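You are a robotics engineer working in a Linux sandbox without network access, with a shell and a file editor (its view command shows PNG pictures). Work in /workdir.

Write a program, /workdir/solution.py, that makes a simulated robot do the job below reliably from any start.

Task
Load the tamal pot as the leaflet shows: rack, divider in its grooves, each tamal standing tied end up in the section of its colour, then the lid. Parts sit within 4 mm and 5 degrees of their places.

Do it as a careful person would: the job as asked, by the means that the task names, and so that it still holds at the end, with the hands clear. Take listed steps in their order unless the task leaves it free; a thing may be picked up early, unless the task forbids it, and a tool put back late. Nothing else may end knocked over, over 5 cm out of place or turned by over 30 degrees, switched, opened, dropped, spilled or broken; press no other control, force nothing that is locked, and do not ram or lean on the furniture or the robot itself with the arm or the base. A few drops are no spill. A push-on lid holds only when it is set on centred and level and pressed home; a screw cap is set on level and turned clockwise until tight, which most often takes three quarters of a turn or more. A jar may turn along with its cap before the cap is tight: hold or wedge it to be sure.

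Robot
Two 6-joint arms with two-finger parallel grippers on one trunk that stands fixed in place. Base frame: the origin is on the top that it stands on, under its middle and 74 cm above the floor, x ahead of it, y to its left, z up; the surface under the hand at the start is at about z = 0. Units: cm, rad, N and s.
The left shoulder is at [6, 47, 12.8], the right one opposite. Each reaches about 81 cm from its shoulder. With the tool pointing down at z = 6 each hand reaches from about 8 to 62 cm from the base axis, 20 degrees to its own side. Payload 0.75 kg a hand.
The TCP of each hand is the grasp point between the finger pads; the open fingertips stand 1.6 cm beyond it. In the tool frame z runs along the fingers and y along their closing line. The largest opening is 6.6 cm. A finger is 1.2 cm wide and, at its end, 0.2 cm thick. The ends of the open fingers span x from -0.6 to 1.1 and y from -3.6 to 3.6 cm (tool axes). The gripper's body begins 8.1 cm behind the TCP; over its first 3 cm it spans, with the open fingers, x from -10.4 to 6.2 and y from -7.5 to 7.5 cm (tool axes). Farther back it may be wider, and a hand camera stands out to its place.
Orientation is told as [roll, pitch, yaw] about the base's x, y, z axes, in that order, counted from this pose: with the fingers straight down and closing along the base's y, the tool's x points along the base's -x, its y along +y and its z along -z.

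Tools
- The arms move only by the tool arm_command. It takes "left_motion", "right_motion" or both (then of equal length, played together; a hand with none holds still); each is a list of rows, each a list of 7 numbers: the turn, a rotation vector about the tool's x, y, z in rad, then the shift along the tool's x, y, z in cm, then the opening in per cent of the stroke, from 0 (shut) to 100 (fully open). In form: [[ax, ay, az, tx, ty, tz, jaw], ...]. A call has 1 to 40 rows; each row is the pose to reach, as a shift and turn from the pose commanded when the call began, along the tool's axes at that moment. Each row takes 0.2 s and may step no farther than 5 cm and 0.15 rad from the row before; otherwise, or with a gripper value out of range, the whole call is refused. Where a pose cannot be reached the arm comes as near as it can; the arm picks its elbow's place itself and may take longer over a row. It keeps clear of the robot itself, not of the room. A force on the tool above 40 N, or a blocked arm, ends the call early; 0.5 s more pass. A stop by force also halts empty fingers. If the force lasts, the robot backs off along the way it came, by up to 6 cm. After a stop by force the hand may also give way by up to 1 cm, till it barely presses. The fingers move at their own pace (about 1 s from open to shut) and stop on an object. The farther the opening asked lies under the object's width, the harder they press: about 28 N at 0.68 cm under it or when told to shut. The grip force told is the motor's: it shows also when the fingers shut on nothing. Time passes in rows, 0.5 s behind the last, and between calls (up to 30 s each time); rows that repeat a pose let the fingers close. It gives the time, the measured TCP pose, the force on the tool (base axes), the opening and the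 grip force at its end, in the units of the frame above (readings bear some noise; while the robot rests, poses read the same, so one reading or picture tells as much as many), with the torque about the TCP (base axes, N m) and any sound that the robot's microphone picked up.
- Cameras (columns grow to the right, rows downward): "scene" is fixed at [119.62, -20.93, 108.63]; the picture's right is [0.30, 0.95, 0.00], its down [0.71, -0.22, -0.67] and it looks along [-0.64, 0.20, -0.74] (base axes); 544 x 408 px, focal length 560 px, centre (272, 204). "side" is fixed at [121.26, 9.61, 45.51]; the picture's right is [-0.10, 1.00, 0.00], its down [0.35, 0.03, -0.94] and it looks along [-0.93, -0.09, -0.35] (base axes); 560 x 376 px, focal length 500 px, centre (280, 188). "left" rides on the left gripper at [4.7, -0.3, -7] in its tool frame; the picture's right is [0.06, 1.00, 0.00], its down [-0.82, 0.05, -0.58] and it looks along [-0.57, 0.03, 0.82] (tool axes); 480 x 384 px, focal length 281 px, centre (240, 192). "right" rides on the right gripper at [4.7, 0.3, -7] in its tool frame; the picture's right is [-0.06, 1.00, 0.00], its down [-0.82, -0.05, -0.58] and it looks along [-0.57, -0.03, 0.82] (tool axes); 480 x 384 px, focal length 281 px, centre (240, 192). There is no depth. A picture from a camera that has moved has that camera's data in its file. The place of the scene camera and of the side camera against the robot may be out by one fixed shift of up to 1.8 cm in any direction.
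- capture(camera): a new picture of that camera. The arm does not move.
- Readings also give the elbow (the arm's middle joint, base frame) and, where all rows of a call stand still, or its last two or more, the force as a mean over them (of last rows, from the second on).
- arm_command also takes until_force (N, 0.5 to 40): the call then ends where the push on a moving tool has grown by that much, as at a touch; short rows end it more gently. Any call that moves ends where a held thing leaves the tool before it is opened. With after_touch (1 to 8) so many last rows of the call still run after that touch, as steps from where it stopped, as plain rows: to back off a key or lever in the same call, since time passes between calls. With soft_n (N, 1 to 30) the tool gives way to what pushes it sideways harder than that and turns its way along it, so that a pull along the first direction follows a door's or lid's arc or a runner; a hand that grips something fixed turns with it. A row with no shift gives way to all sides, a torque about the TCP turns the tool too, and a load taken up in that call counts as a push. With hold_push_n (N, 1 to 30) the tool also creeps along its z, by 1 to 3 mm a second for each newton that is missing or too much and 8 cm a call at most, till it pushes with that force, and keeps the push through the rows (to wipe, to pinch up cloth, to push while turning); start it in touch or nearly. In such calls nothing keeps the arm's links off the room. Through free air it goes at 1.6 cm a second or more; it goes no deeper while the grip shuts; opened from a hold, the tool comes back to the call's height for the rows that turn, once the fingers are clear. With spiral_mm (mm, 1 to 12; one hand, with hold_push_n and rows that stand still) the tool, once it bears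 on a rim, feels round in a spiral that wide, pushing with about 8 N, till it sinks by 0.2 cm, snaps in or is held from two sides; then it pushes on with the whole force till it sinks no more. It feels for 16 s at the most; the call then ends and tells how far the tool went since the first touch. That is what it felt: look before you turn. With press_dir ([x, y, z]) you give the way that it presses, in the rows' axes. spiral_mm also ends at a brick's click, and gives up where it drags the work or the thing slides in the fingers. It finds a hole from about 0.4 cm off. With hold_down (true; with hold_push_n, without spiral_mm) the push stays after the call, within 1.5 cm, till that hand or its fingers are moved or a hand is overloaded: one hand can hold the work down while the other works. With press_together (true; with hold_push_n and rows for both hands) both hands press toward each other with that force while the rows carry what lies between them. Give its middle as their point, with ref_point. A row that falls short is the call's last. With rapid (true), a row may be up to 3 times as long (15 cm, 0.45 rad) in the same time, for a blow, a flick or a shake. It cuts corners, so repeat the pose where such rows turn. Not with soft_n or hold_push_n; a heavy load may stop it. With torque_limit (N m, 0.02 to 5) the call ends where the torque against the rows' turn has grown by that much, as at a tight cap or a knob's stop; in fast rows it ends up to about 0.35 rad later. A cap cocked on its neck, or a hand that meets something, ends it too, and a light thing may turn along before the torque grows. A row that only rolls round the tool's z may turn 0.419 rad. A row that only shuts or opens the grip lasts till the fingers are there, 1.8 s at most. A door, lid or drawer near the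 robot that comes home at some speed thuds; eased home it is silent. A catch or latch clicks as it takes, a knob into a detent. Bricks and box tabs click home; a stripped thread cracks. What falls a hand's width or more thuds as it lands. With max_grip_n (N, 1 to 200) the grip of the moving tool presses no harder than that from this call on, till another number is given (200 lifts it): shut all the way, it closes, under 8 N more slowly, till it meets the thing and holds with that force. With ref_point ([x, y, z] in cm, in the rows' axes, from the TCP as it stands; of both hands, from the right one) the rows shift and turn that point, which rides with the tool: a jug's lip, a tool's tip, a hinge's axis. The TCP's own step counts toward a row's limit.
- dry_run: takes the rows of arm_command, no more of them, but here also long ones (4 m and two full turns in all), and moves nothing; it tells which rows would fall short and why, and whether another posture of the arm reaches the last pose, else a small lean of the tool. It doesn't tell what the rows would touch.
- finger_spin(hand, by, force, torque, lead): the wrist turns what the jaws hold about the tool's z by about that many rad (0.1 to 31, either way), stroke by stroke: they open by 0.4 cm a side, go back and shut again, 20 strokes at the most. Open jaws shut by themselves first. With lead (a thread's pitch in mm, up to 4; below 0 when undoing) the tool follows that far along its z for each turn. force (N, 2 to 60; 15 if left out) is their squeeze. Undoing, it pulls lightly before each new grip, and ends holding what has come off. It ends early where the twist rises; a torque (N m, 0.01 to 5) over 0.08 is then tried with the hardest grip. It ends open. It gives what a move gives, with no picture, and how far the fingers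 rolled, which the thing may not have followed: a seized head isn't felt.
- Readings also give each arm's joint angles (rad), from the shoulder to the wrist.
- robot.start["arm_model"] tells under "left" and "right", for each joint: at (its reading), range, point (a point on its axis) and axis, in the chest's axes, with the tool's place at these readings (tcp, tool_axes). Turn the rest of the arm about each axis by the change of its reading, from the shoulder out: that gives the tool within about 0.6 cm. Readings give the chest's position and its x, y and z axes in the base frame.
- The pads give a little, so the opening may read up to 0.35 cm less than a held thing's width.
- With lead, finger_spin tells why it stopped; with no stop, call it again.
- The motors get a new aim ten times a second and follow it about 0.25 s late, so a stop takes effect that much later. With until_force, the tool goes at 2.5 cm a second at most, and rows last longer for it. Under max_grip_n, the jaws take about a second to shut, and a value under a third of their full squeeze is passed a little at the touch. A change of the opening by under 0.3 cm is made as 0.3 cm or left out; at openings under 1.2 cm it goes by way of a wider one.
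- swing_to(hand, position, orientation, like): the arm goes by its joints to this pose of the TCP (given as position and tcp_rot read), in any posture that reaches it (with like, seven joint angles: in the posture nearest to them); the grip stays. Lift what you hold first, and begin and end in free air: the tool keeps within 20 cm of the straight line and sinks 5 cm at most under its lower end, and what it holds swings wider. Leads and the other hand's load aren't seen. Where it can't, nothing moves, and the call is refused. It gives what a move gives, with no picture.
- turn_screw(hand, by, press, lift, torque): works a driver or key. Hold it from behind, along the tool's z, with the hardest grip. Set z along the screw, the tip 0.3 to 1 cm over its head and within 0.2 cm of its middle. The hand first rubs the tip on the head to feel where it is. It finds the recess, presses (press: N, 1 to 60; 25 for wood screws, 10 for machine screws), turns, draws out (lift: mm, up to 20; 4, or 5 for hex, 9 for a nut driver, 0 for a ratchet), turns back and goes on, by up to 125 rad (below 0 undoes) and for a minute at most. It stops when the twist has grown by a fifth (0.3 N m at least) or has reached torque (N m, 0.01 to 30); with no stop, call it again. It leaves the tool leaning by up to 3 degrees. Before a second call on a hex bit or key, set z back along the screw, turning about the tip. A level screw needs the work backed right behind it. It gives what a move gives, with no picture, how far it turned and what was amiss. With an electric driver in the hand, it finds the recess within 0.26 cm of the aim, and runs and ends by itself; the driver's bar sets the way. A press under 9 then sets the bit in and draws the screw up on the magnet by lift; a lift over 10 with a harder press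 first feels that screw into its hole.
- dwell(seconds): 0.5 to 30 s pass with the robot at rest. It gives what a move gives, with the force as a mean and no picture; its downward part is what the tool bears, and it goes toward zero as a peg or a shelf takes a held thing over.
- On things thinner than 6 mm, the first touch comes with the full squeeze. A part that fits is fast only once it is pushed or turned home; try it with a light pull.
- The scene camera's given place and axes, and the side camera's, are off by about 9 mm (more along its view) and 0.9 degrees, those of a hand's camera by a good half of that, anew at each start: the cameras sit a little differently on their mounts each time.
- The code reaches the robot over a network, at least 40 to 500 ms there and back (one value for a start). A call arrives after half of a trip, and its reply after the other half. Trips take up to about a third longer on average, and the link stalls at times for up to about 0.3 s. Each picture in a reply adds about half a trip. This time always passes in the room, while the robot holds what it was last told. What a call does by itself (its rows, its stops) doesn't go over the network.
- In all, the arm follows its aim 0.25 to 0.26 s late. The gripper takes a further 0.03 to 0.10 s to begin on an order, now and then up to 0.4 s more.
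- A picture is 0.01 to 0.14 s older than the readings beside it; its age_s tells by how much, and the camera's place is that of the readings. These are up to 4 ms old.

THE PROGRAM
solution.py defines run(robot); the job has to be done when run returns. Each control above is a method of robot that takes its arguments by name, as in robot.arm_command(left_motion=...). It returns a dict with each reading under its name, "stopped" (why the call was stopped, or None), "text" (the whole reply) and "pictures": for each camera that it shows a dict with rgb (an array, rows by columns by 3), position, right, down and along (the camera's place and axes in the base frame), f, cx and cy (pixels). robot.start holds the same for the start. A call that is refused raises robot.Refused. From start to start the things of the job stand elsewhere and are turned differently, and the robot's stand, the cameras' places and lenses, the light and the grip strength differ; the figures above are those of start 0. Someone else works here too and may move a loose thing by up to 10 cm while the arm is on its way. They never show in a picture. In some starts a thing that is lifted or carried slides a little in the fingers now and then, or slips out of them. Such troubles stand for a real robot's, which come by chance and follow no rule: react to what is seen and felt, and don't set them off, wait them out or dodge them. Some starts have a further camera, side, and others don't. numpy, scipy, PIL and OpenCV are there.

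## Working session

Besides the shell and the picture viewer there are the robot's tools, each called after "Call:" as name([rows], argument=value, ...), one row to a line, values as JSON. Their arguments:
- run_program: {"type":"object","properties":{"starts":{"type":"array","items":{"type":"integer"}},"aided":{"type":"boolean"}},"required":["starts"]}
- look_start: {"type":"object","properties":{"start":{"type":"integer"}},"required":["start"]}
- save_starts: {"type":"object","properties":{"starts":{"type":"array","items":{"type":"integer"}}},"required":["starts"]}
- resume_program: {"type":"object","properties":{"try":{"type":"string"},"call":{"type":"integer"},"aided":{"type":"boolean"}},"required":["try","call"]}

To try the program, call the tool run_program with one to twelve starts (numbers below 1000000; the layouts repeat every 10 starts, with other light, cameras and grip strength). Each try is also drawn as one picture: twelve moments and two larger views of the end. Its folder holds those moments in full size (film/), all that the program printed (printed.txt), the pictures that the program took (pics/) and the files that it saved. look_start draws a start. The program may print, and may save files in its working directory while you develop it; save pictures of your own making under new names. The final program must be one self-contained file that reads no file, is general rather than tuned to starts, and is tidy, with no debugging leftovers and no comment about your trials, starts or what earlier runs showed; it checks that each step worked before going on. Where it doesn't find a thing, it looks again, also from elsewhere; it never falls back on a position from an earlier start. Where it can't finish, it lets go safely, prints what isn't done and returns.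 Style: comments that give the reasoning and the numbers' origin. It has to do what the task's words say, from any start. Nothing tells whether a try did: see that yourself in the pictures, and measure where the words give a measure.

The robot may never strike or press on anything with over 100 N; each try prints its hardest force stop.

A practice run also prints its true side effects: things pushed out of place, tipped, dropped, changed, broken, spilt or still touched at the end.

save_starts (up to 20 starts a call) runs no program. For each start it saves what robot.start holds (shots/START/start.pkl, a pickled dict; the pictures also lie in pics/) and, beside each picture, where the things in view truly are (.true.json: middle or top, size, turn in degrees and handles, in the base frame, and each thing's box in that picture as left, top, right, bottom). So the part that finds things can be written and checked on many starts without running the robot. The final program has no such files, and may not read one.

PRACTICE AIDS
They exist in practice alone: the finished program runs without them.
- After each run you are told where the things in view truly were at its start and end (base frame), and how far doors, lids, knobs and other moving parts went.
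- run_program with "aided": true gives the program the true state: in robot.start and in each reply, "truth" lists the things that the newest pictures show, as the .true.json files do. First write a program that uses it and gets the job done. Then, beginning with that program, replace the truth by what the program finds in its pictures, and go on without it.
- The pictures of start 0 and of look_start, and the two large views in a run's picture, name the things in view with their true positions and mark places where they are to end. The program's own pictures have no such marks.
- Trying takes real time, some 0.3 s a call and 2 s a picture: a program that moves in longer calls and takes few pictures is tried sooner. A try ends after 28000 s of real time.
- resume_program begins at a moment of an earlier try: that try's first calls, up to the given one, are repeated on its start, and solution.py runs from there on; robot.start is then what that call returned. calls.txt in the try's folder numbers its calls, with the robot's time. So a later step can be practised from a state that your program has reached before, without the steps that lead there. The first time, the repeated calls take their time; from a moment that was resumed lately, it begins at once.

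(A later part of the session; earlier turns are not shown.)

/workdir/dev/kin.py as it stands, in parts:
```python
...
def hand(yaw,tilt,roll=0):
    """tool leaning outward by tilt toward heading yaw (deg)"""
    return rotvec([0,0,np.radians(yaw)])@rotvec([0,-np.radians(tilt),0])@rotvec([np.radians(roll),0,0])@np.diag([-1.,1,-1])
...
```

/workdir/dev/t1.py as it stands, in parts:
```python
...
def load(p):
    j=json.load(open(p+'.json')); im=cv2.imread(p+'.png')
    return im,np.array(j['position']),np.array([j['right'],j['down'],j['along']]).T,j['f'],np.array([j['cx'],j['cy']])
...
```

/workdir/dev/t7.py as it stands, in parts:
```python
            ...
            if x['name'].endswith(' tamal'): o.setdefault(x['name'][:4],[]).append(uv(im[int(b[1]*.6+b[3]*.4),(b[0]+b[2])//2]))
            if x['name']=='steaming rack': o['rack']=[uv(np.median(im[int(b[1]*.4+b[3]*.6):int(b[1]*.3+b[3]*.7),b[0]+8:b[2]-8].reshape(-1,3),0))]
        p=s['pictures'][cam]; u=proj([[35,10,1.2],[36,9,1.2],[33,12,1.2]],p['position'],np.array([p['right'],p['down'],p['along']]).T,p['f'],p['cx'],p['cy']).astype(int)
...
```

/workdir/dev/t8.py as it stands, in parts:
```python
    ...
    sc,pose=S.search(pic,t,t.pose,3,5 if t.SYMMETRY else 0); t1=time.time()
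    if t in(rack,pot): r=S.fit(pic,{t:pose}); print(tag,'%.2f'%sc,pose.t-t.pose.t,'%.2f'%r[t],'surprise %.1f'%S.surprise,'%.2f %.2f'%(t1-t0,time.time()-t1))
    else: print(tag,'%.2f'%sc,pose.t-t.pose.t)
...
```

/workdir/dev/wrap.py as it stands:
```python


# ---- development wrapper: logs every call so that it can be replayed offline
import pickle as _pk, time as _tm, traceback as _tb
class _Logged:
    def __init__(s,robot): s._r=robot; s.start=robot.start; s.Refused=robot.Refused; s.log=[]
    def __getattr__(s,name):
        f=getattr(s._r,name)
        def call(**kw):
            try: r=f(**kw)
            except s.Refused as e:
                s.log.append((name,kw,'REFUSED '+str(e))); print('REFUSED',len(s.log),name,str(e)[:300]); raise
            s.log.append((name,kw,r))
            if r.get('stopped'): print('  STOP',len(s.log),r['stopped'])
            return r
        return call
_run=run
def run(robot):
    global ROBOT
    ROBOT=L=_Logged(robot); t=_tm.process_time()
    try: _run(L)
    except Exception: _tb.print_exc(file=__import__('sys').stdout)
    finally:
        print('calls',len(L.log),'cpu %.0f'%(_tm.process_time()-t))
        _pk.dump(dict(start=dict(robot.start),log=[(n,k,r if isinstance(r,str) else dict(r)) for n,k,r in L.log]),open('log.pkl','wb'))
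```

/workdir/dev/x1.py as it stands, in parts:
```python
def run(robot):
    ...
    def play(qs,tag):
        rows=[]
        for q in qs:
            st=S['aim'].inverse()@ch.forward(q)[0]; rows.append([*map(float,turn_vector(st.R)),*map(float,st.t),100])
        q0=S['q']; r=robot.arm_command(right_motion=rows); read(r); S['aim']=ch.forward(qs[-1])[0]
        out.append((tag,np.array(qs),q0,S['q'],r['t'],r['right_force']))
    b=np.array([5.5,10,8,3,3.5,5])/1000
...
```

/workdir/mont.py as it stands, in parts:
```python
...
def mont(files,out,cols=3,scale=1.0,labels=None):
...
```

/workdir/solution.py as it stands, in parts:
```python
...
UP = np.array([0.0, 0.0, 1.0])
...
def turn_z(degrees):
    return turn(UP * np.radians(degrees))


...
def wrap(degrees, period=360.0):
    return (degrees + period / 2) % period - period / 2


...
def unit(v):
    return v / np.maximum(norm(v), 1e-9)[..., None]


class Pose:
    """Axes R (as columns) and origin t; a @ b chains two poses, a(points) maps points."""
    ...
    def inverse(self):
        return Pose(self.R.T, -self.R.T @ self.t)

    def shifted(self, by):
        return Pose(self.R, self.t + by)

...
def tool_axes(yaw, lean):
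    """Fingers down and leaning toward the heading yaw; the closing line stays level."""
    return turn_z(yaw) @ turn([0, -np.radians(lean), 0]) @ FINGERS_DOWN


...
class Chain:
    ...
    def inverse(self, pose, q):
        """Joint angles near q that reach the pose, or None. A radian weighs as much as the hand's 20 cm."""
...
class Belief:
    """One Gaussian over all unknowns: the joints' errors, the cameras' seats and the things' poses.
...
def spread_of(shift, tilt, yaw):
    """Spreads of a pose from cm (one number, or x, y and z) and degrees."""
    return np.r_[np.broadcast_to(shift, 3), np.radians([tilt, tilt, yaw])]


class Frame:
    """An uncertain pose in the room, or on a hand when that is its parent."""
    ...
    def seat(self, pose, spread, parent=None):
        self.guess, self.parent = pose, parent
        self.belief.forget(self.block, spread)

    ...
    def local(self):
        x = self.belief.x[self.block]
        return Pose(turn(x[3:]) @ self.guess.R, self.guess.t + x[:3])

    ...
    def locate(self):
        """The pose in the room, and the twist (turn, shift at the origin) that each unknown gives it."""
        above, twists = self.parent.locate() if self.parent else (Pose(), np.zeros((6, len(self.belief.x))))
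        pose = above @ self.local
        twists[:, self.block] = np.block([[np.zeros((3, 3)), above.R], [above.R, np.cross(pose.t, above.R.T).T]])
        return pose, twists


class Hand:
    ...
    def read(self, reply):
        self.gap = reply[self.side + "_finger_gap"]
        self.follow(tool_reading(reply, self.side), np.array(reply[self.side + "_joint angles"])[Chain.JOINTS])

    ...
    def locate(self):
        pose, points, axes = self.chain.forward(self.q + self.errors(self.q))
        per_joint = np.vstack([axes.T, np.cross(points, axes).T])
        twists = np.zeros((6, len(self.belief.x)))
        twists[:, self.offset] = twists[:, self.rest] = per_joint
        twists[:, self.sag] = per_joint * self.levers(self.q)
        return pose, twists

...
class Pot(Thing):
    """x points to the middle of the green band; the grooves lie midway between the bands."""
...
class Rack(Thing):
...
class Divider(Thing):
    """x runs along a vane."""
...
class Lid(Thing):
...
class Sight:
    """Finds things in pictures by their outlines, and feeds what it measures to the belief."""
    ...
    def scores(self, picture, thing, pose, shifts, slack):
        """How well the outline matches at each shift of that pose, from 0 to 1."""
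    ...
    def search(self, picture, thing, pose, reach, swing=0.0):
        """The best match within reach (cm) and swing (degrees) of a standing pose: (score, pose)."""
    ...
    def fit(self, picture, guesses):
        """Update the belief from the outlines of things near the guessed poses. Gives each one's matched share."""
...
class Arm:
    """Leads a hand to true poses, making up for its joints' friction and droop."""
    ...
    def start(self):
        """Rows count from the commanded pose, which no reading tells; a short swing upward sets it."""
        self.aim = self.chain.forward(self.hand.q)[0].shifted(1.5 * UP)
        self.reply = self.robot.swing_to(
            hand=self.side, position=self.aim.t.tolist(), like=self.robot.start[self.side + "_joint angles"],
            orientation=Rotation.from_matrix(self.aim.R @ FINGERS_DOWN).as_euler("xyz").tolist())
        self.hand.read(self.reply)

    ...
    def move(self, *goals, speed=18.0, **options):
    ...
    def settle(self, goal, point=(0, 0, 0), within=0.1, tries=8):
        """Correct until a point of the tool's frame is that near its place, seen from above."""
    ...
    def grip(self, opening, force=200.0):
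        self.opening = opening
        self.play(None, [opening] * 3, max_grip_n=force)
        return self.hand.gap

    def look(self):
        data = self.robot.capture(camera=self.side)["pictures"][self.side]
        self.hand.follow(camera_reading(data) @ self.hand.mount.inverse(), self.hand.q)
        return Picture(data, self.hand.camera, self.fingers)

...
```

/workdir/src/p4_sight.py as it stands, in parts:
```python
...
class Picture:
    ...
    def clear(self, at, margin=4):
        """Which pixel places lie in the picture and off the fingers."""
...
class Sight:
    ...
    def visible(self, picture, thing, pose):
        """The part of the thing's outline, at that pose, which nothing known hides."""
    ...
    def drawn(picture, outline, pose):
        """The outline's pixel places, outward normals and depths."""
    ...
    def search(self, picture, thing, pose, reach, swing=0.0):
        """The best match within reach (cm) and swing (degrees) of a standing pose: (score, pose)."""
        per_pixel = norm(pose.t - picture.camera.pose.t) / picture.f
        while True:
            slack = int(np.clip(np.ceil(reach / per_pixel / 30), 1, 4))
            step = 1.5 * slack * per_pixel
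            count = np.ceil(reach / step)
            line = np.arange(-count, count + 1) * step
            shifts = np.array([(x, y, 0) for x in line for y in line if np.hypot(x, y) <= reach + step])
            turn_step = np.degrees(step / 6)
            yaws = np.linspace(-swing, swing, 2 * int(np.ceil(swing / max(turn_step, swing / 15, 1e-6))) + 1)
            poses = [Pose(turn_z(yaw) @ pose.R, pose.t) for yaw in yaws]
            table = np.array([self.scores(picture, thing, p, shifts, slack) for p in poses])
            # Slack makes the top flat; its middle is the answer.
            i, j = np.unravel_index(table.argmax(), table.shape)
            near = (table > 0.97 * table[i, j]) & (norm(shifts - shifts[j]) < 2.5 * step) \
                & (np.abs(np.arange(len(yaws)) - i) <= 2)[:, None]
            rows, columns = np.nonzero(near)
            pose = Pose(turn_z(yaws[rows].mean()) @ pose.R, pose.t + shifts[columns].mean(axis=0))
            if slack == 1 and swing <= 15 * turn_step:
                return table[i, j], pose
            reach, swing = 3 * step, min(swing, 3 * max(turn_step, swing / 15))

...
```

View /workdir/tmp/m.png

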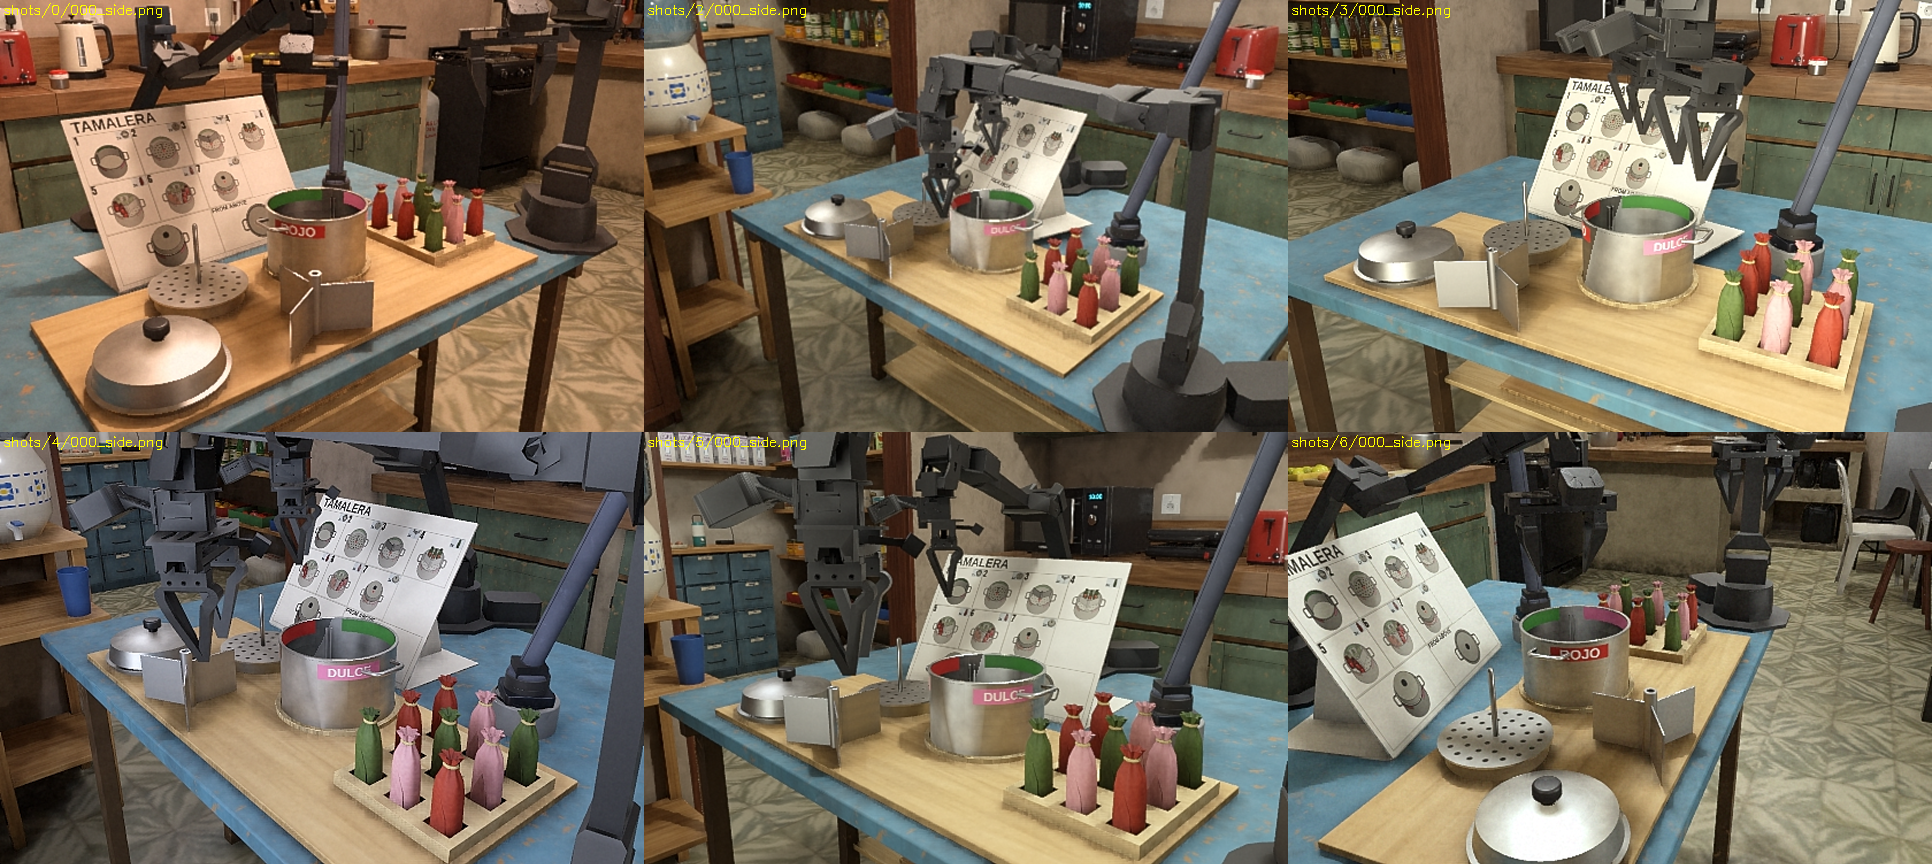

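```bash
cd /workdir && cat > dev/xlib.py <<'E'

np.set_printoptions(precision=2,suppress=True,linewidth=200)
def loosen(B,frame,spread): B.P[frame.block,frame.block]+=np.diag(np.square(spread))
class X:
    GRIP=np.array([0.4,0,0.4])
    def __init__(s,robot):
        s.robot=robot; s.B=B=Belief(); s.S=Sight(B); s.R=Arm(robot,B,'right'); s.L=Arm(robot,B,'left')
        s.pot,s.rack,s.div,s.lid=Pot('tamal pot'),Rack('steaming rack'),Divider('pot divider'),Lid('domed lid')
        for t,xy,yaw in((s.pot,(27.95,-1.1),225),(s.rack,(42.8,-18),135),(s.div,(50.74,1.18),105),(s.lid,(62.8,-16.8),135)):
            t.frame=Frame(B,Pose(turn_z(yaw),(*xy,1.2)),spread_of([.3,.3,.02],.05,1)); s.S.things.append(t)
        s.R.start(); s.L.start()
    def n(s): return len(s.robot.log)
    def truth(s,name=None):
        for n,k,r in s.robot.log[::-1]:
            if n=='capture': return [(t['centre'],t['yaw'],t['tilt']) for t in r.get('truth',[]) if t['name']==name]
    def doubt(s,pic,t):
        pose,tw=t.frame.locate(); tw=tw-pic.camera.locate()[1]; p=pose.t+6*UP
        J=tw[3:]+np.cross(tw[:3].T,p).T
        return np.sqrt(np.linalg.eigvalsh(J@s.B.P@J.T)[-1]),np.degrees(np.sqrt(tw[2]@s.B.P@tw[2]))
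    def fingers(s,arm,pic):
        g=np.arange(-1,1.01,.1); sh=np.array(list(itertools.product(g,g,g))); pose=arm.pose
        sc=s.S.scores(pic,arm.fingers,pose,sh,1); b=sh[sc>0.97*sc.max()].mean(0)
        r=s.S.fit(pic,{arm.fingers:pose.shifted(b)}); print('fingers',arm.side,'%.2f %.2f'%(sc.max(),r[arm.fingers]),s.B.x[arm.hand.camera.block][:3])
    def see(s,arm,things,tag='',fingers=False):
        pic=arm.look(); out=''
        if fingers: s.fingers(arm,pic)
        for t in things:
            d,a=s.doubt(pic,t); sc,pose=s.S.search(pic,t,t.pose,0.2+3*d,min(8,3*a) if t.SYMMETRY else 0)
            x,P=s.B.x.copy(),s.B.P.copy(); sh=s.S.fit(pic,{t:pose})[t]
            ok=sh>0.4 and s.S.surprise<8
            if not ok: s.B.x,s.B.P=x,P
            out+=' | %s d%.2f sc%.2f sh%.2f su%.1f%s'%(t.name.split()[-1],d,sc,sh,s.S.surprise,'' if ok else ' REJ')
        print(s.n(),'see',tag,arm.side[0],out); return pic
    def view(s,arm,target,yaw,lean,dist):
        R=tool_axes(yaw,lean); m=arm.hand.mount; ray=R@m.R@unit(np.array([0,-.15,1]))
        return Pose(R,np.array(target)-dist*ray-R@m.t)
    def grasp(s,point,yaw,lean):
        R=tool_axes(yaw,lean); return Pose(R,point-R@s.GRIP)
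    def take(s,arm,t,spread): t.frame.seat(arm.pose.inverse()@t.pose,spread,arm.hand)
    def leave(s,t,pose,spread): t.frame.seat(pose,spread)
    def rel(s,t,tag=''):
        r=s.pot.pose.inverse()@t.pose; a=t.frame.parent; rep=s.R.reply if a is s.R.hand else s.L.reply
        print(s.n(),' ',tag,t.name.split()[-1],'in pot',r.t,'tilt',np.degrees(r.R[:2,2]),'yaw %.2f'%r.yaw,'truth',s.truth(t.name),[c[0] for c in s.truth('tamal pot')],rep[a.side+'_force'] if a else '')
    def put(s,arm,t,inpot,**kw): return s.pot.pose@inpot@t.frame.local.inverse()
E
cat > dev/x3.py <<'E'

def run(robot):
    x=X(robot); R,L,pot,rack,div,lid=x.R,x.L,x.pot,x.rack,x.div,x.lid
    P=pot.pose.t
    R.move(Pose(tool_axes(30,10),[36,-18,27]),x.view(R,rack.pose.t+3*UP,40,0,27)); x.see(R,[rack],fingers=True)
    R.move(x.view(R,P+9*UP,70,0,24)); x.see(R,[pot])
    R.move(x.view(R,P+9*UP,50,15,24)); x.see(R,[pot])
    R.move(x.view(R,rack.pose.t+3*UP,50,15,29)); x.see(R,[rack])
    L.move(x.view(L,P+9*UP,-65,0,24)); x.see(L,[pot],fingers=True)
    L.move(x.view(L,P+9*UP,-30,15,26)); x.see(L,[pot])
    L.move(x.view(L,P+11*UP,-65,30,33)); x.see(L,[pot])
    G=lambda dz:x.grasp(rack.pose([0,0,11.0+dz]),50,15)
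    R.move(G(4)); x.see(R,[rack]); R.settle(G(0)); x.see(R,[rack]); R.settle(G(0))
    print('gap',R.grip(0),R.reply['right_gripper_force'],R.reply['right_force']); x.see(R,[rack]); x.take(R,rack,spread_of(.15,2,2))
    R.move(R.pose.shifted(3*UP),speed=6); x.see(R,[rack]); print(rack.pose.t,rack.pose.tilt,x.truth(rack.name),R.bias*1000,R.hand.gap)
    yaw=wrap(rack.pose.yaw-pot.pose.yaw)
    T=lambda z:x.put(R,rack,Pose(turn_z(yaw),[0,0,z]))
    R.move(R.pose.shifted(10.5*UP),T(13.3),speed=12); x.see(R,[rack,pot]); x.see(L,[pot,rack]); x.rel(rack)
    R.settle(T(10.5),rack.frame.local.t); x.see(R,[rack,pot]); x.see(L,[pot,rack]); x.rel(rack)
    R.settle(T(10.5),rack.frame.local.t,.07); x.rel(rack)
    for z in (9,7.5,5,2,.3):
        R.move(T(z),speed=3,learn=False); x.rel(rack,'to %.1f'%z)
        if z in(7.5,.3): x.see(R,[rack,pot]); x.rel(rack)
    R.move(T(-.2),speed=3,learn=False); x.rel(rack,'press')
    x.leave(rack,rack.pose,spread_of(.2,1,2)); R.grip(3); R.move(R.pose.shifted(5*UP),speed=8); R.grip(6.6); loosen(x.B,pot.frame,spread_of([.1,.1,0],0,.5))
    R.move(x.view(R,P+5*UP,50,0,22)); x.see(R,[pot,rack]); x.rel(rack)
    R.move(Pose(tool_axes(60,10),[36,-14,26]),x.view(R,P+12*UP,100,28,30)); x.see(R,[pot,rack]); x.rel(rack)
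    # divider
    L.move(Pose(tool_axes(-40,15),[36,18,24]),x.view(L,div.pose.t+5*UP,-45,10,22)); x.see(L,[div])
    G=lambda dz:x.grasp(div.pose([0,0,8.9+dz]),-25,30)
    L.move(G(4)); x.see(L,[div]); L.settle(G(0)); x.see(L,[div]); L.settle(G(0))
    print('gap',L.grip(0),L.reply['left_gripper_force'],L.reply['left_force']); x.see(L,[div]); x.take(L,div,spread_of(.15,2,2))
    L.move(L.pose.shifted(3*UP),speed=6); x.see(L,[div]); print(div.pose.t,div.pose.tilt,x.truth(div.name),L.bias*1000,L.hand.gap)
    T=lambda z:x.put(L,div,Pose(turn_z(180),[0,0,z]))
    L.move(L.pose.shifted(12*UP),T(14.5),speed=12); x.see(L,[div]); x.see(R,[pot,div,rack]); x.rel(div)
    L.settle(T(13.6),div.frame.local.t,.07); x.see(R,[pot,div,rack]); x.rel(div)
    L.settle(T(13.6),div.frame.local.t,.07); x.rel(div)
    for z in (12,10.3):
        L.move(T(z),speed=3,learn=False); x.rel(div,'to %.1f'%z)
    x.see(R,[pot,div]); x.see(L,[div,pot]); x.rel(div); L.settle(T(10.3),div.frame.local.t,.07)
    for z in (9,8,5.5,2.9):
        L.move(T(z),speed=3,learn=False); x.rel(div,'to %.1f'%z)
        if (pot.pose.inverse()@div.pose).t[2]>z+.7: break
    x.see(R,[pot,div]); x.see(L,[div,pot]); x.rel(div)
E
cat > mk.sh <<'E'
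#!/bin/sh
# mk.sh file...: sources + given files + logging wrapper
cd /workdir; cat src/p[1-5]*.py "$@" dev/wrap.py > solution.py
E
chmod +x mk.sh; ./mk.sh dev/xlib.py dev/x3.py
```

```text
(no output)
```

Call:
run_program(starts=[5], aided=true)

```text
start 5: the program ran to its end; ended at 57 s after 32 calls; force stops 0; side effects: ts rack is still touched; picture: runs/008_start5/film.png
truly, at the start (base frame, cm): steaming rack middle [42.8, -18.0, 7.5], turned 135.0 degrees; pot divider middle [50.2, 3.2, 5.8], turned -165.0 degrees; green tamal middle [13.4, 19.1, 6.4], turned 135.0 degrees; green tamal middle [22.6, 19.8, 6.4], turned 135.0 degrees; green tamal middle [4.2, 18.4, 6.4], turned 135.0 degrees; red tamal middle [14.1, 28.3, 6.4], turned 135.0 degrees; red tamal middle [12.7, 9.9, 6.4], turned 135.0 degrees; red tamal middle [17.7, 14.8, 6.4], turned 135.0 degrees; pink tamal middle [18.4, 24.0, 6.4], turned 135.0 degrees; pink tamal middle [9.2, 23.3, 6.4], turned 135.0 degrees; pink tamal middle [8.5, 14.1, 6.4], turned 135.0 degrees; domed lid middle [62.8, -16.8, 5.0], turned 135.0 degrees; tamal pot middle [27.9, -1.1, 7.0], turned 135.0 degrees; tamal work board middle [36.4, -0.4, 1.5], turned 135.0 degrees; leaflet middle [21.4, -27.7, 13.3], turned 140.0 degrees
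truly, at the end (base frame, cm): steaming rack middle [27.7, -1.2, 20.7], turned 135.0 degrees; pot divider middle [50.2, 3.2, 5.8], turned -165.0 degrees; green tamal middle [13.4, 19.1, 6.4], turned 135.0 degrees; green tamal middle [22.6, 19.8, 6.4], turned 135.0 degrees; green tamal middle [4.2, 18.4, 6.4], turned 135.0 degrees; red tamal middle [14.1, 28.3, 6.4], turned 135.0 degrees; red tamal middle [12.7, 9.9, 6.4], turned 135.0 degrees; red tamal middle [17.7, 14.8, 6.4], turned 135.0 degrees; pink tamal middle [18.4, 24.0, 6.4], turned 135.0 degrees; pink tamal middle [9.2, 23.3, 6.4], turned 135.0 degrees; pink tamal middle [8.5, 14.1, 6.4], turned 135.0 degrees; domed lid middle [62.8, -16.8, 5.0], turned 135.0 degrees; tamal pot middle [27.9, -1.1, 7.0], turned 135.0 degrees; tamal work board middle [36.4, -0.4, 1.5], turned 135.0 degrees; leaflet middle [21.4, -27.7, 13.3], turned 140.0 degrees
fingers right 0.64 0.86 [-0.88  0.16  1.01]
4 see  r  | rack d2.19 sc0.71 sh0.97 su1.7
6 see  r  | pot d0.48 sc0.73 sh0.95 su1.2
8 see  r  | pot d0.33 sc0.72 sh0.90 su1.2
10 see  r  | rack d0.33 sc0.76 sh0.96 su0.7
fingers left 0.65 0.81 [ 0.63 -0.18 -0.2 ]
12 see  l  | pot d2.22 sc0.71 sh0.94 su1.6
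14 see  l  | pot d0.35 sc0.72 sh0.94 su1.3
16 see  l  | pot d0.54 sc0.76 sh0.84 su1.3
18 see  r  | rack d0.20 sc0.67 sh0.94 su0.3
26 see  r  | rack d0.11 sc0.67 sh0.93 su0.6
gap 0.71 24.7 [0.2, -0.1, 0.8]
28 see  r  | rack d0.02 sc0.59 sh0.88 su2.2
30 see  r  | rack d0.26 sc0.60 sh0.92 su0.1
[ 43.06 -17.92   3.84] 0.36382373046828537 [([42.8, -18.1, 10.1], 135.0, 0)] [ 0.83 -5.41 -2.42  2.44  2.16  0.65] 0.71
solution.py:642: RuntimeWarning: Mean of empty slice.
  pose = Pose(turn_z(yaws[rows].mean()) @ pose.R, pose.t + shifts[columns].mean(axis=0))
  ret = ret.dtype.type(ret / rcount)
  ret = um.true_divide(
solution.py:507: RuntimeWarning: invalid value encountered in cast
  column, row = np.moveaxis(np.clip(at, 0, self.size - 1).astype(int), -1, 0)
Traceback (most recent call last):
  File "solution.py", line 927, in run
    try: _run(L)
         ~~~~^^^
  File "solution.py", line 880, in run
    R.move(R.pose.shifted(10.5*UP),T(13.3),speed=12); x.see(R,[rack,pot]); x.see(L,[pot,rack]); x.rel(rack)
                                                      ~~~~~^^^^^^^^^^^^^^
  File "solution.py", line 847, in see
    x,P=s.B.x.copy(),s.B.P.copy(); sh=s.S.fit(pic,{t:pose})[t]
                                      ~~~~~~~^^^^^^^^^^^^^^
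  File "solution.py", line 690, in fit
    measured = [self.measure(picture, thing, pose, reach) for thing, pose in guesses.items()]
                ~~~~~~~~~~~~^^^^^^^^^^^^^^^^^^^^^^^^^^^^^
  File "solution.py", line 654, in measure
    outline.keep(picture.clear(at) & (depth > 1))
                 ~~~~~~~~~~~~~^^^^
  File "solution.py", line 508, in clear
    return inside & (mask[row, column] == 0)
                     ~~~~^^^^^^^^^^^^^
IndexError: index -9223372036854775808 is out of bounds for axis 0 with size 384
calls 32 cpu 3
```

```bash
cd /workdir && python3 - <<'E'
p='src/p4_sight.py'; s=open(p).read()
s=s.replace("near = (table > 0.97 * table[i, j])","near = (table >= 0.97 * table[i, j])")
open(p,'w').write(s)
E
cat > dev/replay.py <<'E'
"""replay.py RUN [solution file] [call numbers to draw...]: runs a program against a logged try"""
import sys,pickle,glob,os,numpy as np,cv2
sys.path.insert(0,'/workdir'); from mont import mont
run=glob.glob(f'/workdir/runs/{sys.argv[1]}*')[0]; args=sys.argv[2:]
src=args.pop(0) if args and args[0].endswith('.py') else run+'/solution.py'
scale=float(os.environ.get('SC',1.3)); cols=int(os.environ.get('COLS',3))
want=[int(a) for a in args]
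D=pickle.load(open(run+'/log.pkl','rb'))
class End(BaseException): pass
class Refused(Exception): pass
G={}; code=open(src).read().split('# ---- development wrapper')[0]; exec(compile(code,src,'exec'),G)
COL=[(0,255,255),(0,0,255),(255,255,0),(0,255,0),(255,0,255),(255,128,0),(255,255,255),(0,128,255),(0,0,255),(0,0,255)]
last={}; ims=[]; labs=[]
oi=G['Picture'].__init__
def pi(s,*a,**k): oi(s,*a,**k); last['pic']=s; last['n']=len(M.log)
G['Picture'].__init__=pi
si=G['Sight'].__init__
def s2(s,*a,**k): si(s,*a,**k); last['S']=s
G['Sight'].__init__=s2
def draw():
    if last.get('pic') is None or last['n'] not in want: return
    pic,S=last['pic'],last['S']; last['pic']=None
    im=cv2.resize((pic.rgb[...,::-1]**0.85*255).astype(np.uint8),None,fx=scale,fy=scale,interpolation=cv2.INTER_CUBIC)
    if not os.environ.get('RAW'):
      for t in S.things+([pic.fingers] if pic.fingers else []):
        pose=t.pose; o=S.visible(pic,t,pose)
        if not len(o.points): continue
        at,n,d=S.drawn(pic,o,pose); cl=pic.clear(at)|(t is pic.fingers)
        for a,b,k,c,z in zip(at,n,o.kind,cl,d):
            if z<1 or not np.all(np.abs(a)<2000) or not c: continue
            p=(a+.5)*scale-.5; dot=k>=G['LINE']
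            cv2.line(im,tuple(np.int32(p*16)),tuple(np.int32((p+(0 if dot else 3)*b)*16)),COL[k],2 if dot else 1,cv2.LINE_AA,4)
    ims.append(im); labs.append(str(last['n']))
class Mock:
    Refused=Refused
    def __init__(s): s.start=D['start']; s.log=[]
    def __getattr__(s,name):
        def call(**kw):
            draw()
            if len(s.log)>=len(D['log']) or (want and len(s.log)>=max(want)): raise End
            if os.environ.get('LOOSE'):
                while len(s.log)<len(D['log']) and D['log'][len(s.log)][0]!=name: s.log.append(D['log'][len(s.log)])
            n,k,r=D['log'][len(s.log)]
            if n!=name or k.get('camera')!=kw.get('camera'): print('DIVERGED at',len(s.log)+1,n,name); raise End
            s.log.append((n,k,r))
            if isinstance(r,str): raise Refused(r)
            return r
        return call
M=G['ROBOT']=Mock()
try: G['run'](M)
except End: pass
except Exception:
    import traceback; traceback.print_exc()
draw()
if ims: mont(ims,'/workdir/tmp/m.png',min(cols,len(ims)),1,labs)
E
./mk.sh dev/xlib.py dev/x3.py; SC=1.9 COLS=2 python3 dev/replay.py 008 solution.py 4 12 28 32
```

```text
fingers right 0.64 0.86 [-0.88  0.16  1.01]
4 see  r  | rack d2.19 sc0.71 sh0.97 su1.7
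6 see  r  | pot d0.48 sc0.73 sh0.95 su1.2
8 see  r  | pot d0.33 sc0.72 sh0.90 su1.2
10 see  r  | rack d0.33 sc0.76 sh0.96 su0.7
fingers left 0.65 0.81 [ 0.63 -0.18 -0.2 ]
12 see  l  | pot d2.22 sc0.71 sh0.94 su1.6
14 see  l  | pot d0.35 sc0.72 sh0.94 su1.3
16 see  l  | pot d0.54 sc0.76 sh0.84 su1.3
18 see  r  | rack d0.20 sc0.67 sh0.94 su0.3
26 see  r  | rack d0.11 sc0.67 sh0.93 su0.6
gap 0.71 24.7 [0.2, -0.1, 0.8]
28 see  r  | rack d0.02 sc0.59 sh0.88 su2.2
30 see  r  | rack d0.26 sc0.60 sh0.92 su0.1
[ 43.06 -17.92   3.84] 0.36382373046828537 [([42.8, -18.1, 10.1], 135.0, 0)] [ 0.83 -5.41 -2.42  2.44  2.16  0.65] 0.71
32 see  r  | rack d0.02 sc0.60 sh0.90 su0.9 | pot d0.29 sc0.00 sh0.00 su0.0 REJ
```

View /workdir/tmp/m.png

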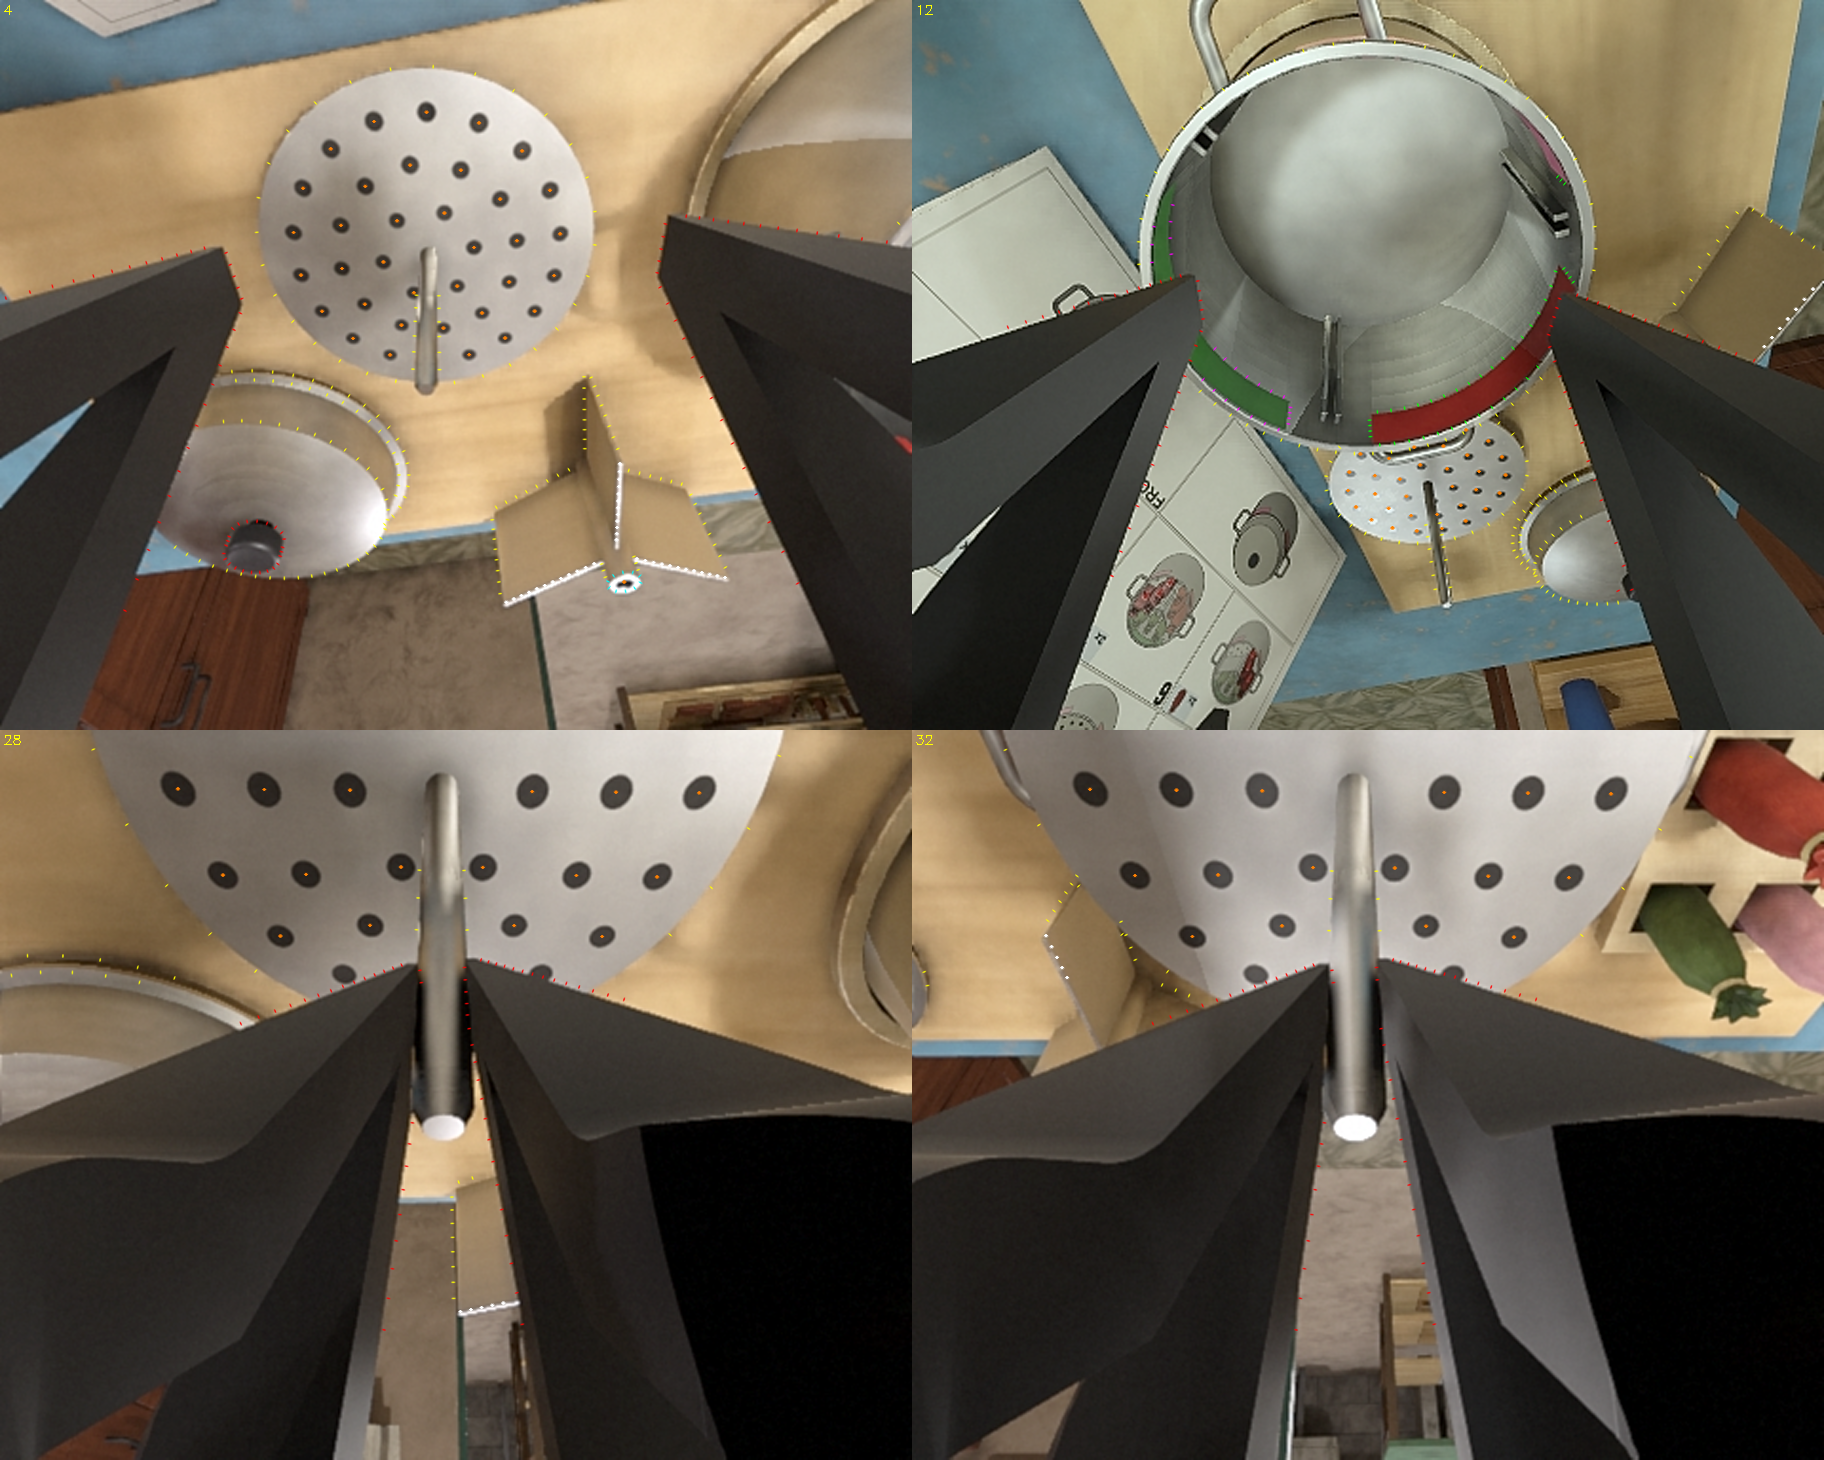

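Call:
run_program(starts=[5], aided=true)

```text
start 5: the program ran to its end; ended at 116 s after 68 calls; force stops 0; side effects: ts divider is still touched; picture: runs/009_start5/film.png
truly, at the start (base frame, cm): steaming rack middle [42.8, -18.0, 7.5], turned 135.0 degrees; pot divider middle [50.2, 3.2, 5.8], turned -165.0 degrees; green tamal middle [13.4, 19.1, 6.4], turned 135.0 degrees; green tamal middle [22.6, 19.8, 6.4], turned 135.0 degrees; green tamal middle [4.2, 18.4, 6.4], turned 135.0 degrees; red tamal middle [14.1, 28.3, 6.4], turned 135.0 degrees; red tamal middle [12.7, 9.9, 6.4], turned 135.0 degrees; red tamal middle [17.7, 14.8, 6.4], turned 135.0 degrees; pink tamal middle [18.4, 24.0, 6.4], turned 135.0 degrees; pink tamal middle [9.2, 23.3, 6.4], turned 135.0 degrees; pink tamal middle [8.5, 14.1, 6.4], turned 135.0 degrees; domed lid middle [62.8, -16.8, 5.0], turned 135.0 degrees; tamal pot middle [27.9, -1.1, 7.0], turned 135.0 degrees; tamal work board middle [36.4, -0.4, 1.5], turned 135.0 degrees; leaflet middle [21.4, -27.7, 13.3], turned 140.0 degrees
truly, at the end (base frame, cm): steaming rack middle [27.9, -0.8, 7.9], turned 135.0 degrees; pot divider middle [50.1, 3.3, 8.5], turned -165.0 degrees; green tamal middle [13.4, 19.1, 6.4], turned 135.0 degrees; green tamal middle [22.6, 19.8, 6.4], turned 135.0 degrees; green tamal middle [4.2, 18.4, 6.4], turned 135.0 degrees; red tamal middle [14.1, 28.3, 6.4], turned 135.0 degrees; red tamal middle [12.7, 9.9, 6.4], turned 135.0 degrees; red tamal middle [17.7, 14.8, 6.4], turned 135.0 degrees; pink tamal middle [18.4, 24.0, 6.4], turned 135.0 degrees; pink tamal middle [9.2, 23.3, 6.4], turned 135.0 degrees; pink tamal middle [8.5, 14.1, 6.4],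 turned 135.0 degrees; domed lid middle [62.8, -16.8, 5.0], turned 135.0 degrees; tamal work board middle [36.4, -0.4, 1.5], turned 135.0 degrees; leaflet middle [21.4, -27.7, 13.3], turned 140.0 degrees; tamal pot middle [27.9, -1.1, 7.0], turned 135.0 degrees
, 0)] [[27.9, -1.1, 7.0]] [0.6, 0.1, -0.6]
43   to 7.5 rack in pot [0.04 0.05 7.3 ] tilt [-0.06 -0.25] yaw -90.36 truth [([27.8, -1.0, 17.9], 135.0, 0)] [[27.9, -1.1, 7.0]] [0.3, -0.6, -2.5]
44 see  r  | rack d0.01 sc0.62 sh0.93 su1.6 | pot d0.13 sc0.48 sh0.88 su0.6
44    rack in pot [ 0.08 -0.04  7.3 ] tilt [-0.2  -0.21] yaw -90.30 truth [([27.8, -1.1, 14.8], 135.0, 0)] [[27.9, -1.1, 7.0]] [0.3, -0.6, -2.5]
45   to 5.0 rack in pot [-0.12 -0.06  5.22] tilt [ 0.29 -0.01] yaw -90.35 truth [([27.8, -1.1, 14.8], 135.0, 0)] [[27.9, -1.1, 7.0]] [0.7, -0.8, -1.0]
46   to 2.0 rack in pot [-0.   -0.01  2.03] tilt [0.01 0.07] yaw -90.19 truth [([27.8, -1.1, 14.8], 135.0, 0)] [[27.9, -1.1, 7.0]] [0.2, -0.5, -1.1]
47   to 0.3 rack in pot [-0.05  0.05  0.34] tilt [ 0.03 -0.21] yaw -90.22 truth [([27.8, -1.1, 14.8], 135.0, 0)] [[27.9, -1.1, 7.0]] [-0.4, 0.1, -1.2]
48 see  r  | rack d0.01 sc0.62 sh0.80 su1.3 | pot d0.13 sc0.08 sh0.43 su1.4
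48    rack in pot [-0.31 -0.06  0.5 ] tilt [ 0.44 -0.06] yaw -90.11 truth [([27.9, -1.0, 7.9], 135.0, 0)] [[27.9, -1.1, 7.0]] [-0.4, 0.1, -1.2]
49   press rack in pot [-0.48 -0.16  0.43] tilt [0.95 0.27] yaw -90.13 truth [([27.9, -1.0, 7.9], 135.0, 0)] [[27.9, -1.1, 7.0]] [-0.4, 1.5, 3.8]
54 see  r  | pot d0.23 sc0.70 sh0.87 su4.0 | rack d0.28 sc0.76 sh0.96 su1.6
54    rack in pot [ 0.18 -0.18  0.58] tilt [0.14 0.16] yaw -90.28 truth [([27.9, -0.8, 7.9], 135.0, 0)] [[27.9, -1.1, 7.0]] 
56 see  r  | pot d0.43 sc0.76 sh0.87 su2.3 | rack d0.06 sc0.71 sh0.44 su5.6
56    rack in pot [ 0.13 -0.16  0.56] tilt [0.31 0.07] yaw -90.55 truth [([27.9, -0.8, 7.9], 135.0, 0)] [[27.9, -1.1, 7.0]] 
58 see  l  | divider d0.43 sc0.60 sh0.80 su1.4
60 see  l  | divider d0.23 sc0.50 sh0.66 su1.3
62 see  l  | divider d0.12 sc0.48 sh0.69 su0.6
gap 1.71 25.3 [-3.4, 4.0, 1.1]
66 see  l  | divider d0.07 sc0.46 sh0.42 su1.6
68 see  l  | divider d0.26 sc0.50 sh0.61 su0.5
[50.95  1.33  3.82] 0.6470619416021379 [([50.1, 3.3, 8.5], -165.0, 0)] [-0.17 -2.48 -2.86 -1.22 -1.85 -1.02] 1.71
Traceback (most recent call last):
  File "solution.py", line 927, in run
    try: _run(L)
         ~~~~^^^
  File "solution.py", line 897, in run
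    L.move(L.pose.shifted(12*UP),T(14.5),speed=12); x.see(L,[div]); x.see(R,[pot,div,rack]); x.rel(div)
    ~~~~~~^^^^^^^^^^^^^^^^^^^^^^^^^^^^^^^^^^^^^^^^
  File "solution.py", line 796, in move
    raise Failed(f"the {self.side} arm can't reach {goal.t.round(1)}")
<run_path>.Failed: the left arm can't reach [51.   1.3 25.5]
calls 68 cpu 6
```

```bash
cd /workdir; SC=1.3 COLS=3 python3 dev/replay.py 009 33 38 44 48 54 56 58 62 68 | cut -c1-200 | sed -n 14,40p
```

```text
29 see  r  | rack d0.26 sc0.62 sh0.89 su0.3
[ 43.12 -17.93   4.03] 0.24863345907672427 [([42.7, -18.1, 10.3], 135.0, 0)] [-0.92 -4.88 -2.27  2.96 -0.29 -0.91] 0.71
31 see  r  | rack d0.02 sc0.60 sh0.89 su0.9 | pot d0.29 sc0.00 sh0.00 su0.0 REJ
32 see  l  | pot d0.09 sc0.59 sh0.80 su0.9 | rack d0.22 sc0.69 sh0.80 su0.8
32    rack in pot [ 0.14  0.05 13.2 ] tilt [-0.34  0.17] yaw -90.02 truth [([27.8, -1.3, 20.6], 135.0, 0)] [[27.9, -1.1, 7.0]] [-0.3, -3.2, -1.9]
35 see  r  | rack d0.01 sc0.61 sh0.89 su1.1 | pot d0.14 sc0.33 sh0.67 su1.1
36 see  l  | pot d0.06 sc0.57 sh0.75 su0.3 | rack d0.05 sc0.68 sh0.79 su1.8
36    rack in pot [-0.02 -0.12 10.39] tilt [-0.07  0.13] yaw -90.22 truth [([27.8, -1.0, 17.9], 135.0, 0)] [[27.9, -1.1, 7.0]] [1.0, 2.1, 0.0]
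41    rack in pot [ 0.04 -0.03 10.47] tilt [-0.07  0.1 ] yaw -90.10 truth [([27.8, -1.0, 17.9], 135.0, 0)] [[27.9, -1.1, 7.0]] [-0.4, -0.7, -2.1]
42   to 9.0 rack in pot [-0.06  0.08  8.83] tilt [ 0.02 -0.37] yaw -90.19 truth [([27.8, -1.0, 17.9], 135.0, 0)] [[27.9, -1.1, 7.0]] [0.6, 0.1, -0.6]
43   to 7.5 rack in pot [0.04 0.05 7.3 ] tilt [-0.06 -0.25] yaw -90.36 truth [([27.8, -1.0, 17.9], 135.0, 0)] [[27.9, -1.1, 7.0]] [0.3, -0.6, -2.5]
44 see  r  | rack d0.01 sc0.62 sh0.93 su1.6 | pot d0.13 sc0.48 sh0.88 su0.6
44    rack in pot [ 0.08 -0.04  7.3 ] tilt [-0.2  -0.21] yaw -90.30 truth [([27.8, -1.1, 14.8], 135.0, 0)] [[27.9, -1.1, 7.0]] [0.3, -0.6, -2.5]
45   to 5.0 rack in pot [-0.12 -0.06  5.22] tilt [ 0.29 -0.01] yaw -90.35 truth [([27.8, -1.1, 14.8], 135.0, 0)] [[27.9, -1.1, 7.0]] [0.7, -0.8, -1.0]
46   to 2.0 rack in pot [-0.   -0.01  2.03] tilt [0.01 0.07] yaw -90.19 truth [([27.8, -1.1, 14.8], 135.0, 0)] [[27.9, -1.1, 7.0]] [0.2, -0.5, -1.1]
47   to 0.3 rack in pot [-0.05  0.05  0.34] tilt [ 0.03 -0.21] yaw -90.22 truth [([27.8, -1.1, 14.8], 135.0, 0)] [[27.9, -1.1, 7.0]] [-0.4, 0.1, -1.2]
48 see  r  | rack d0.01 sc0.62 sh0.80 su1.3 | pot d0.13 sc0.08 sh0.43 su1.4
48    rack in pot [-0.31 -0.06  0.5 ] tilt [ 0.44 -0.06] yaw -90.11 truth [([27.9, -1.0, 7.9], 135.0, 0)] [[27.9, -1.1, 7.0]] [-0.4, 0.1, -1.2]
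49   press rack in pot [-0.48 -0.16  0.43] tilt [0.95 0.27] yaw -90.13 truth [([27.9, -1.0, 7.9], 135.0, 0)] [[27.9, -1.1, 7.0]] [-0.4, 1.5, 3.8]
54 see  r  | pot d0.23 sc0.70 sh0.87 su4.0 | rack d0.28 sc0.76 sh0.96 su1.6
54    rack in pot [ 0.18 -0.18  0.58] tilt [0.14 0.16] yaw -90.28 truth [([27.9, -0.8, 7.9], 135.0, 0)] [[27.9, -1.1, 7.0]] 
56 see  r  | pot d0.43 sc0.76 sh0.87 su2.3 | rack d0.06 sc0.71 sh0.44 su5.6
56    rack in pot [ 0.13 -0.16  0.56] tilt [0.31 0.07] yaw -90.55 truth [([27.9, -0.8, 7.9], 135.0, 0)] [[27.9, -1.1, 7.0]] 
58 see  l  | divider d0.43 sc0.60 sh0.80 su1.4
60 see  l  | divider d0.23 sc0.50 sh0.66 su1.3
62 see  l  | divider d0.12 sc0.48 sh0.69 su0.6
gap 1.71 25.3 [-3.4, 4.0, 1.1]Traceback (most recent call last):
  File "/workdir/dev/replay.py", line 50, in <module>
    try: G['run'](M)
         ~~~~~~~~^^^
  File "/workdir/runs/009_start5/solution.py", line 897, in run
    L.move(L.pose.shifted(12*UP),T(14.5),speed=12); x.see(L,[div]); x.see(R,[pot,div,rack]); x.rel(div)
    ~~~~~~^^^^^^^^^^^^^^^^^^^^^^^^^^^^^^^^^^^^^^^^
  File "/workdir/runs/009_start5/solution.py", line 796, in move
    raise Failed(f"the {self.side} arm can't reach {goal.t.round(1)}")
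Failed: the left arm can't reach [51.   1.3 25.5]
```

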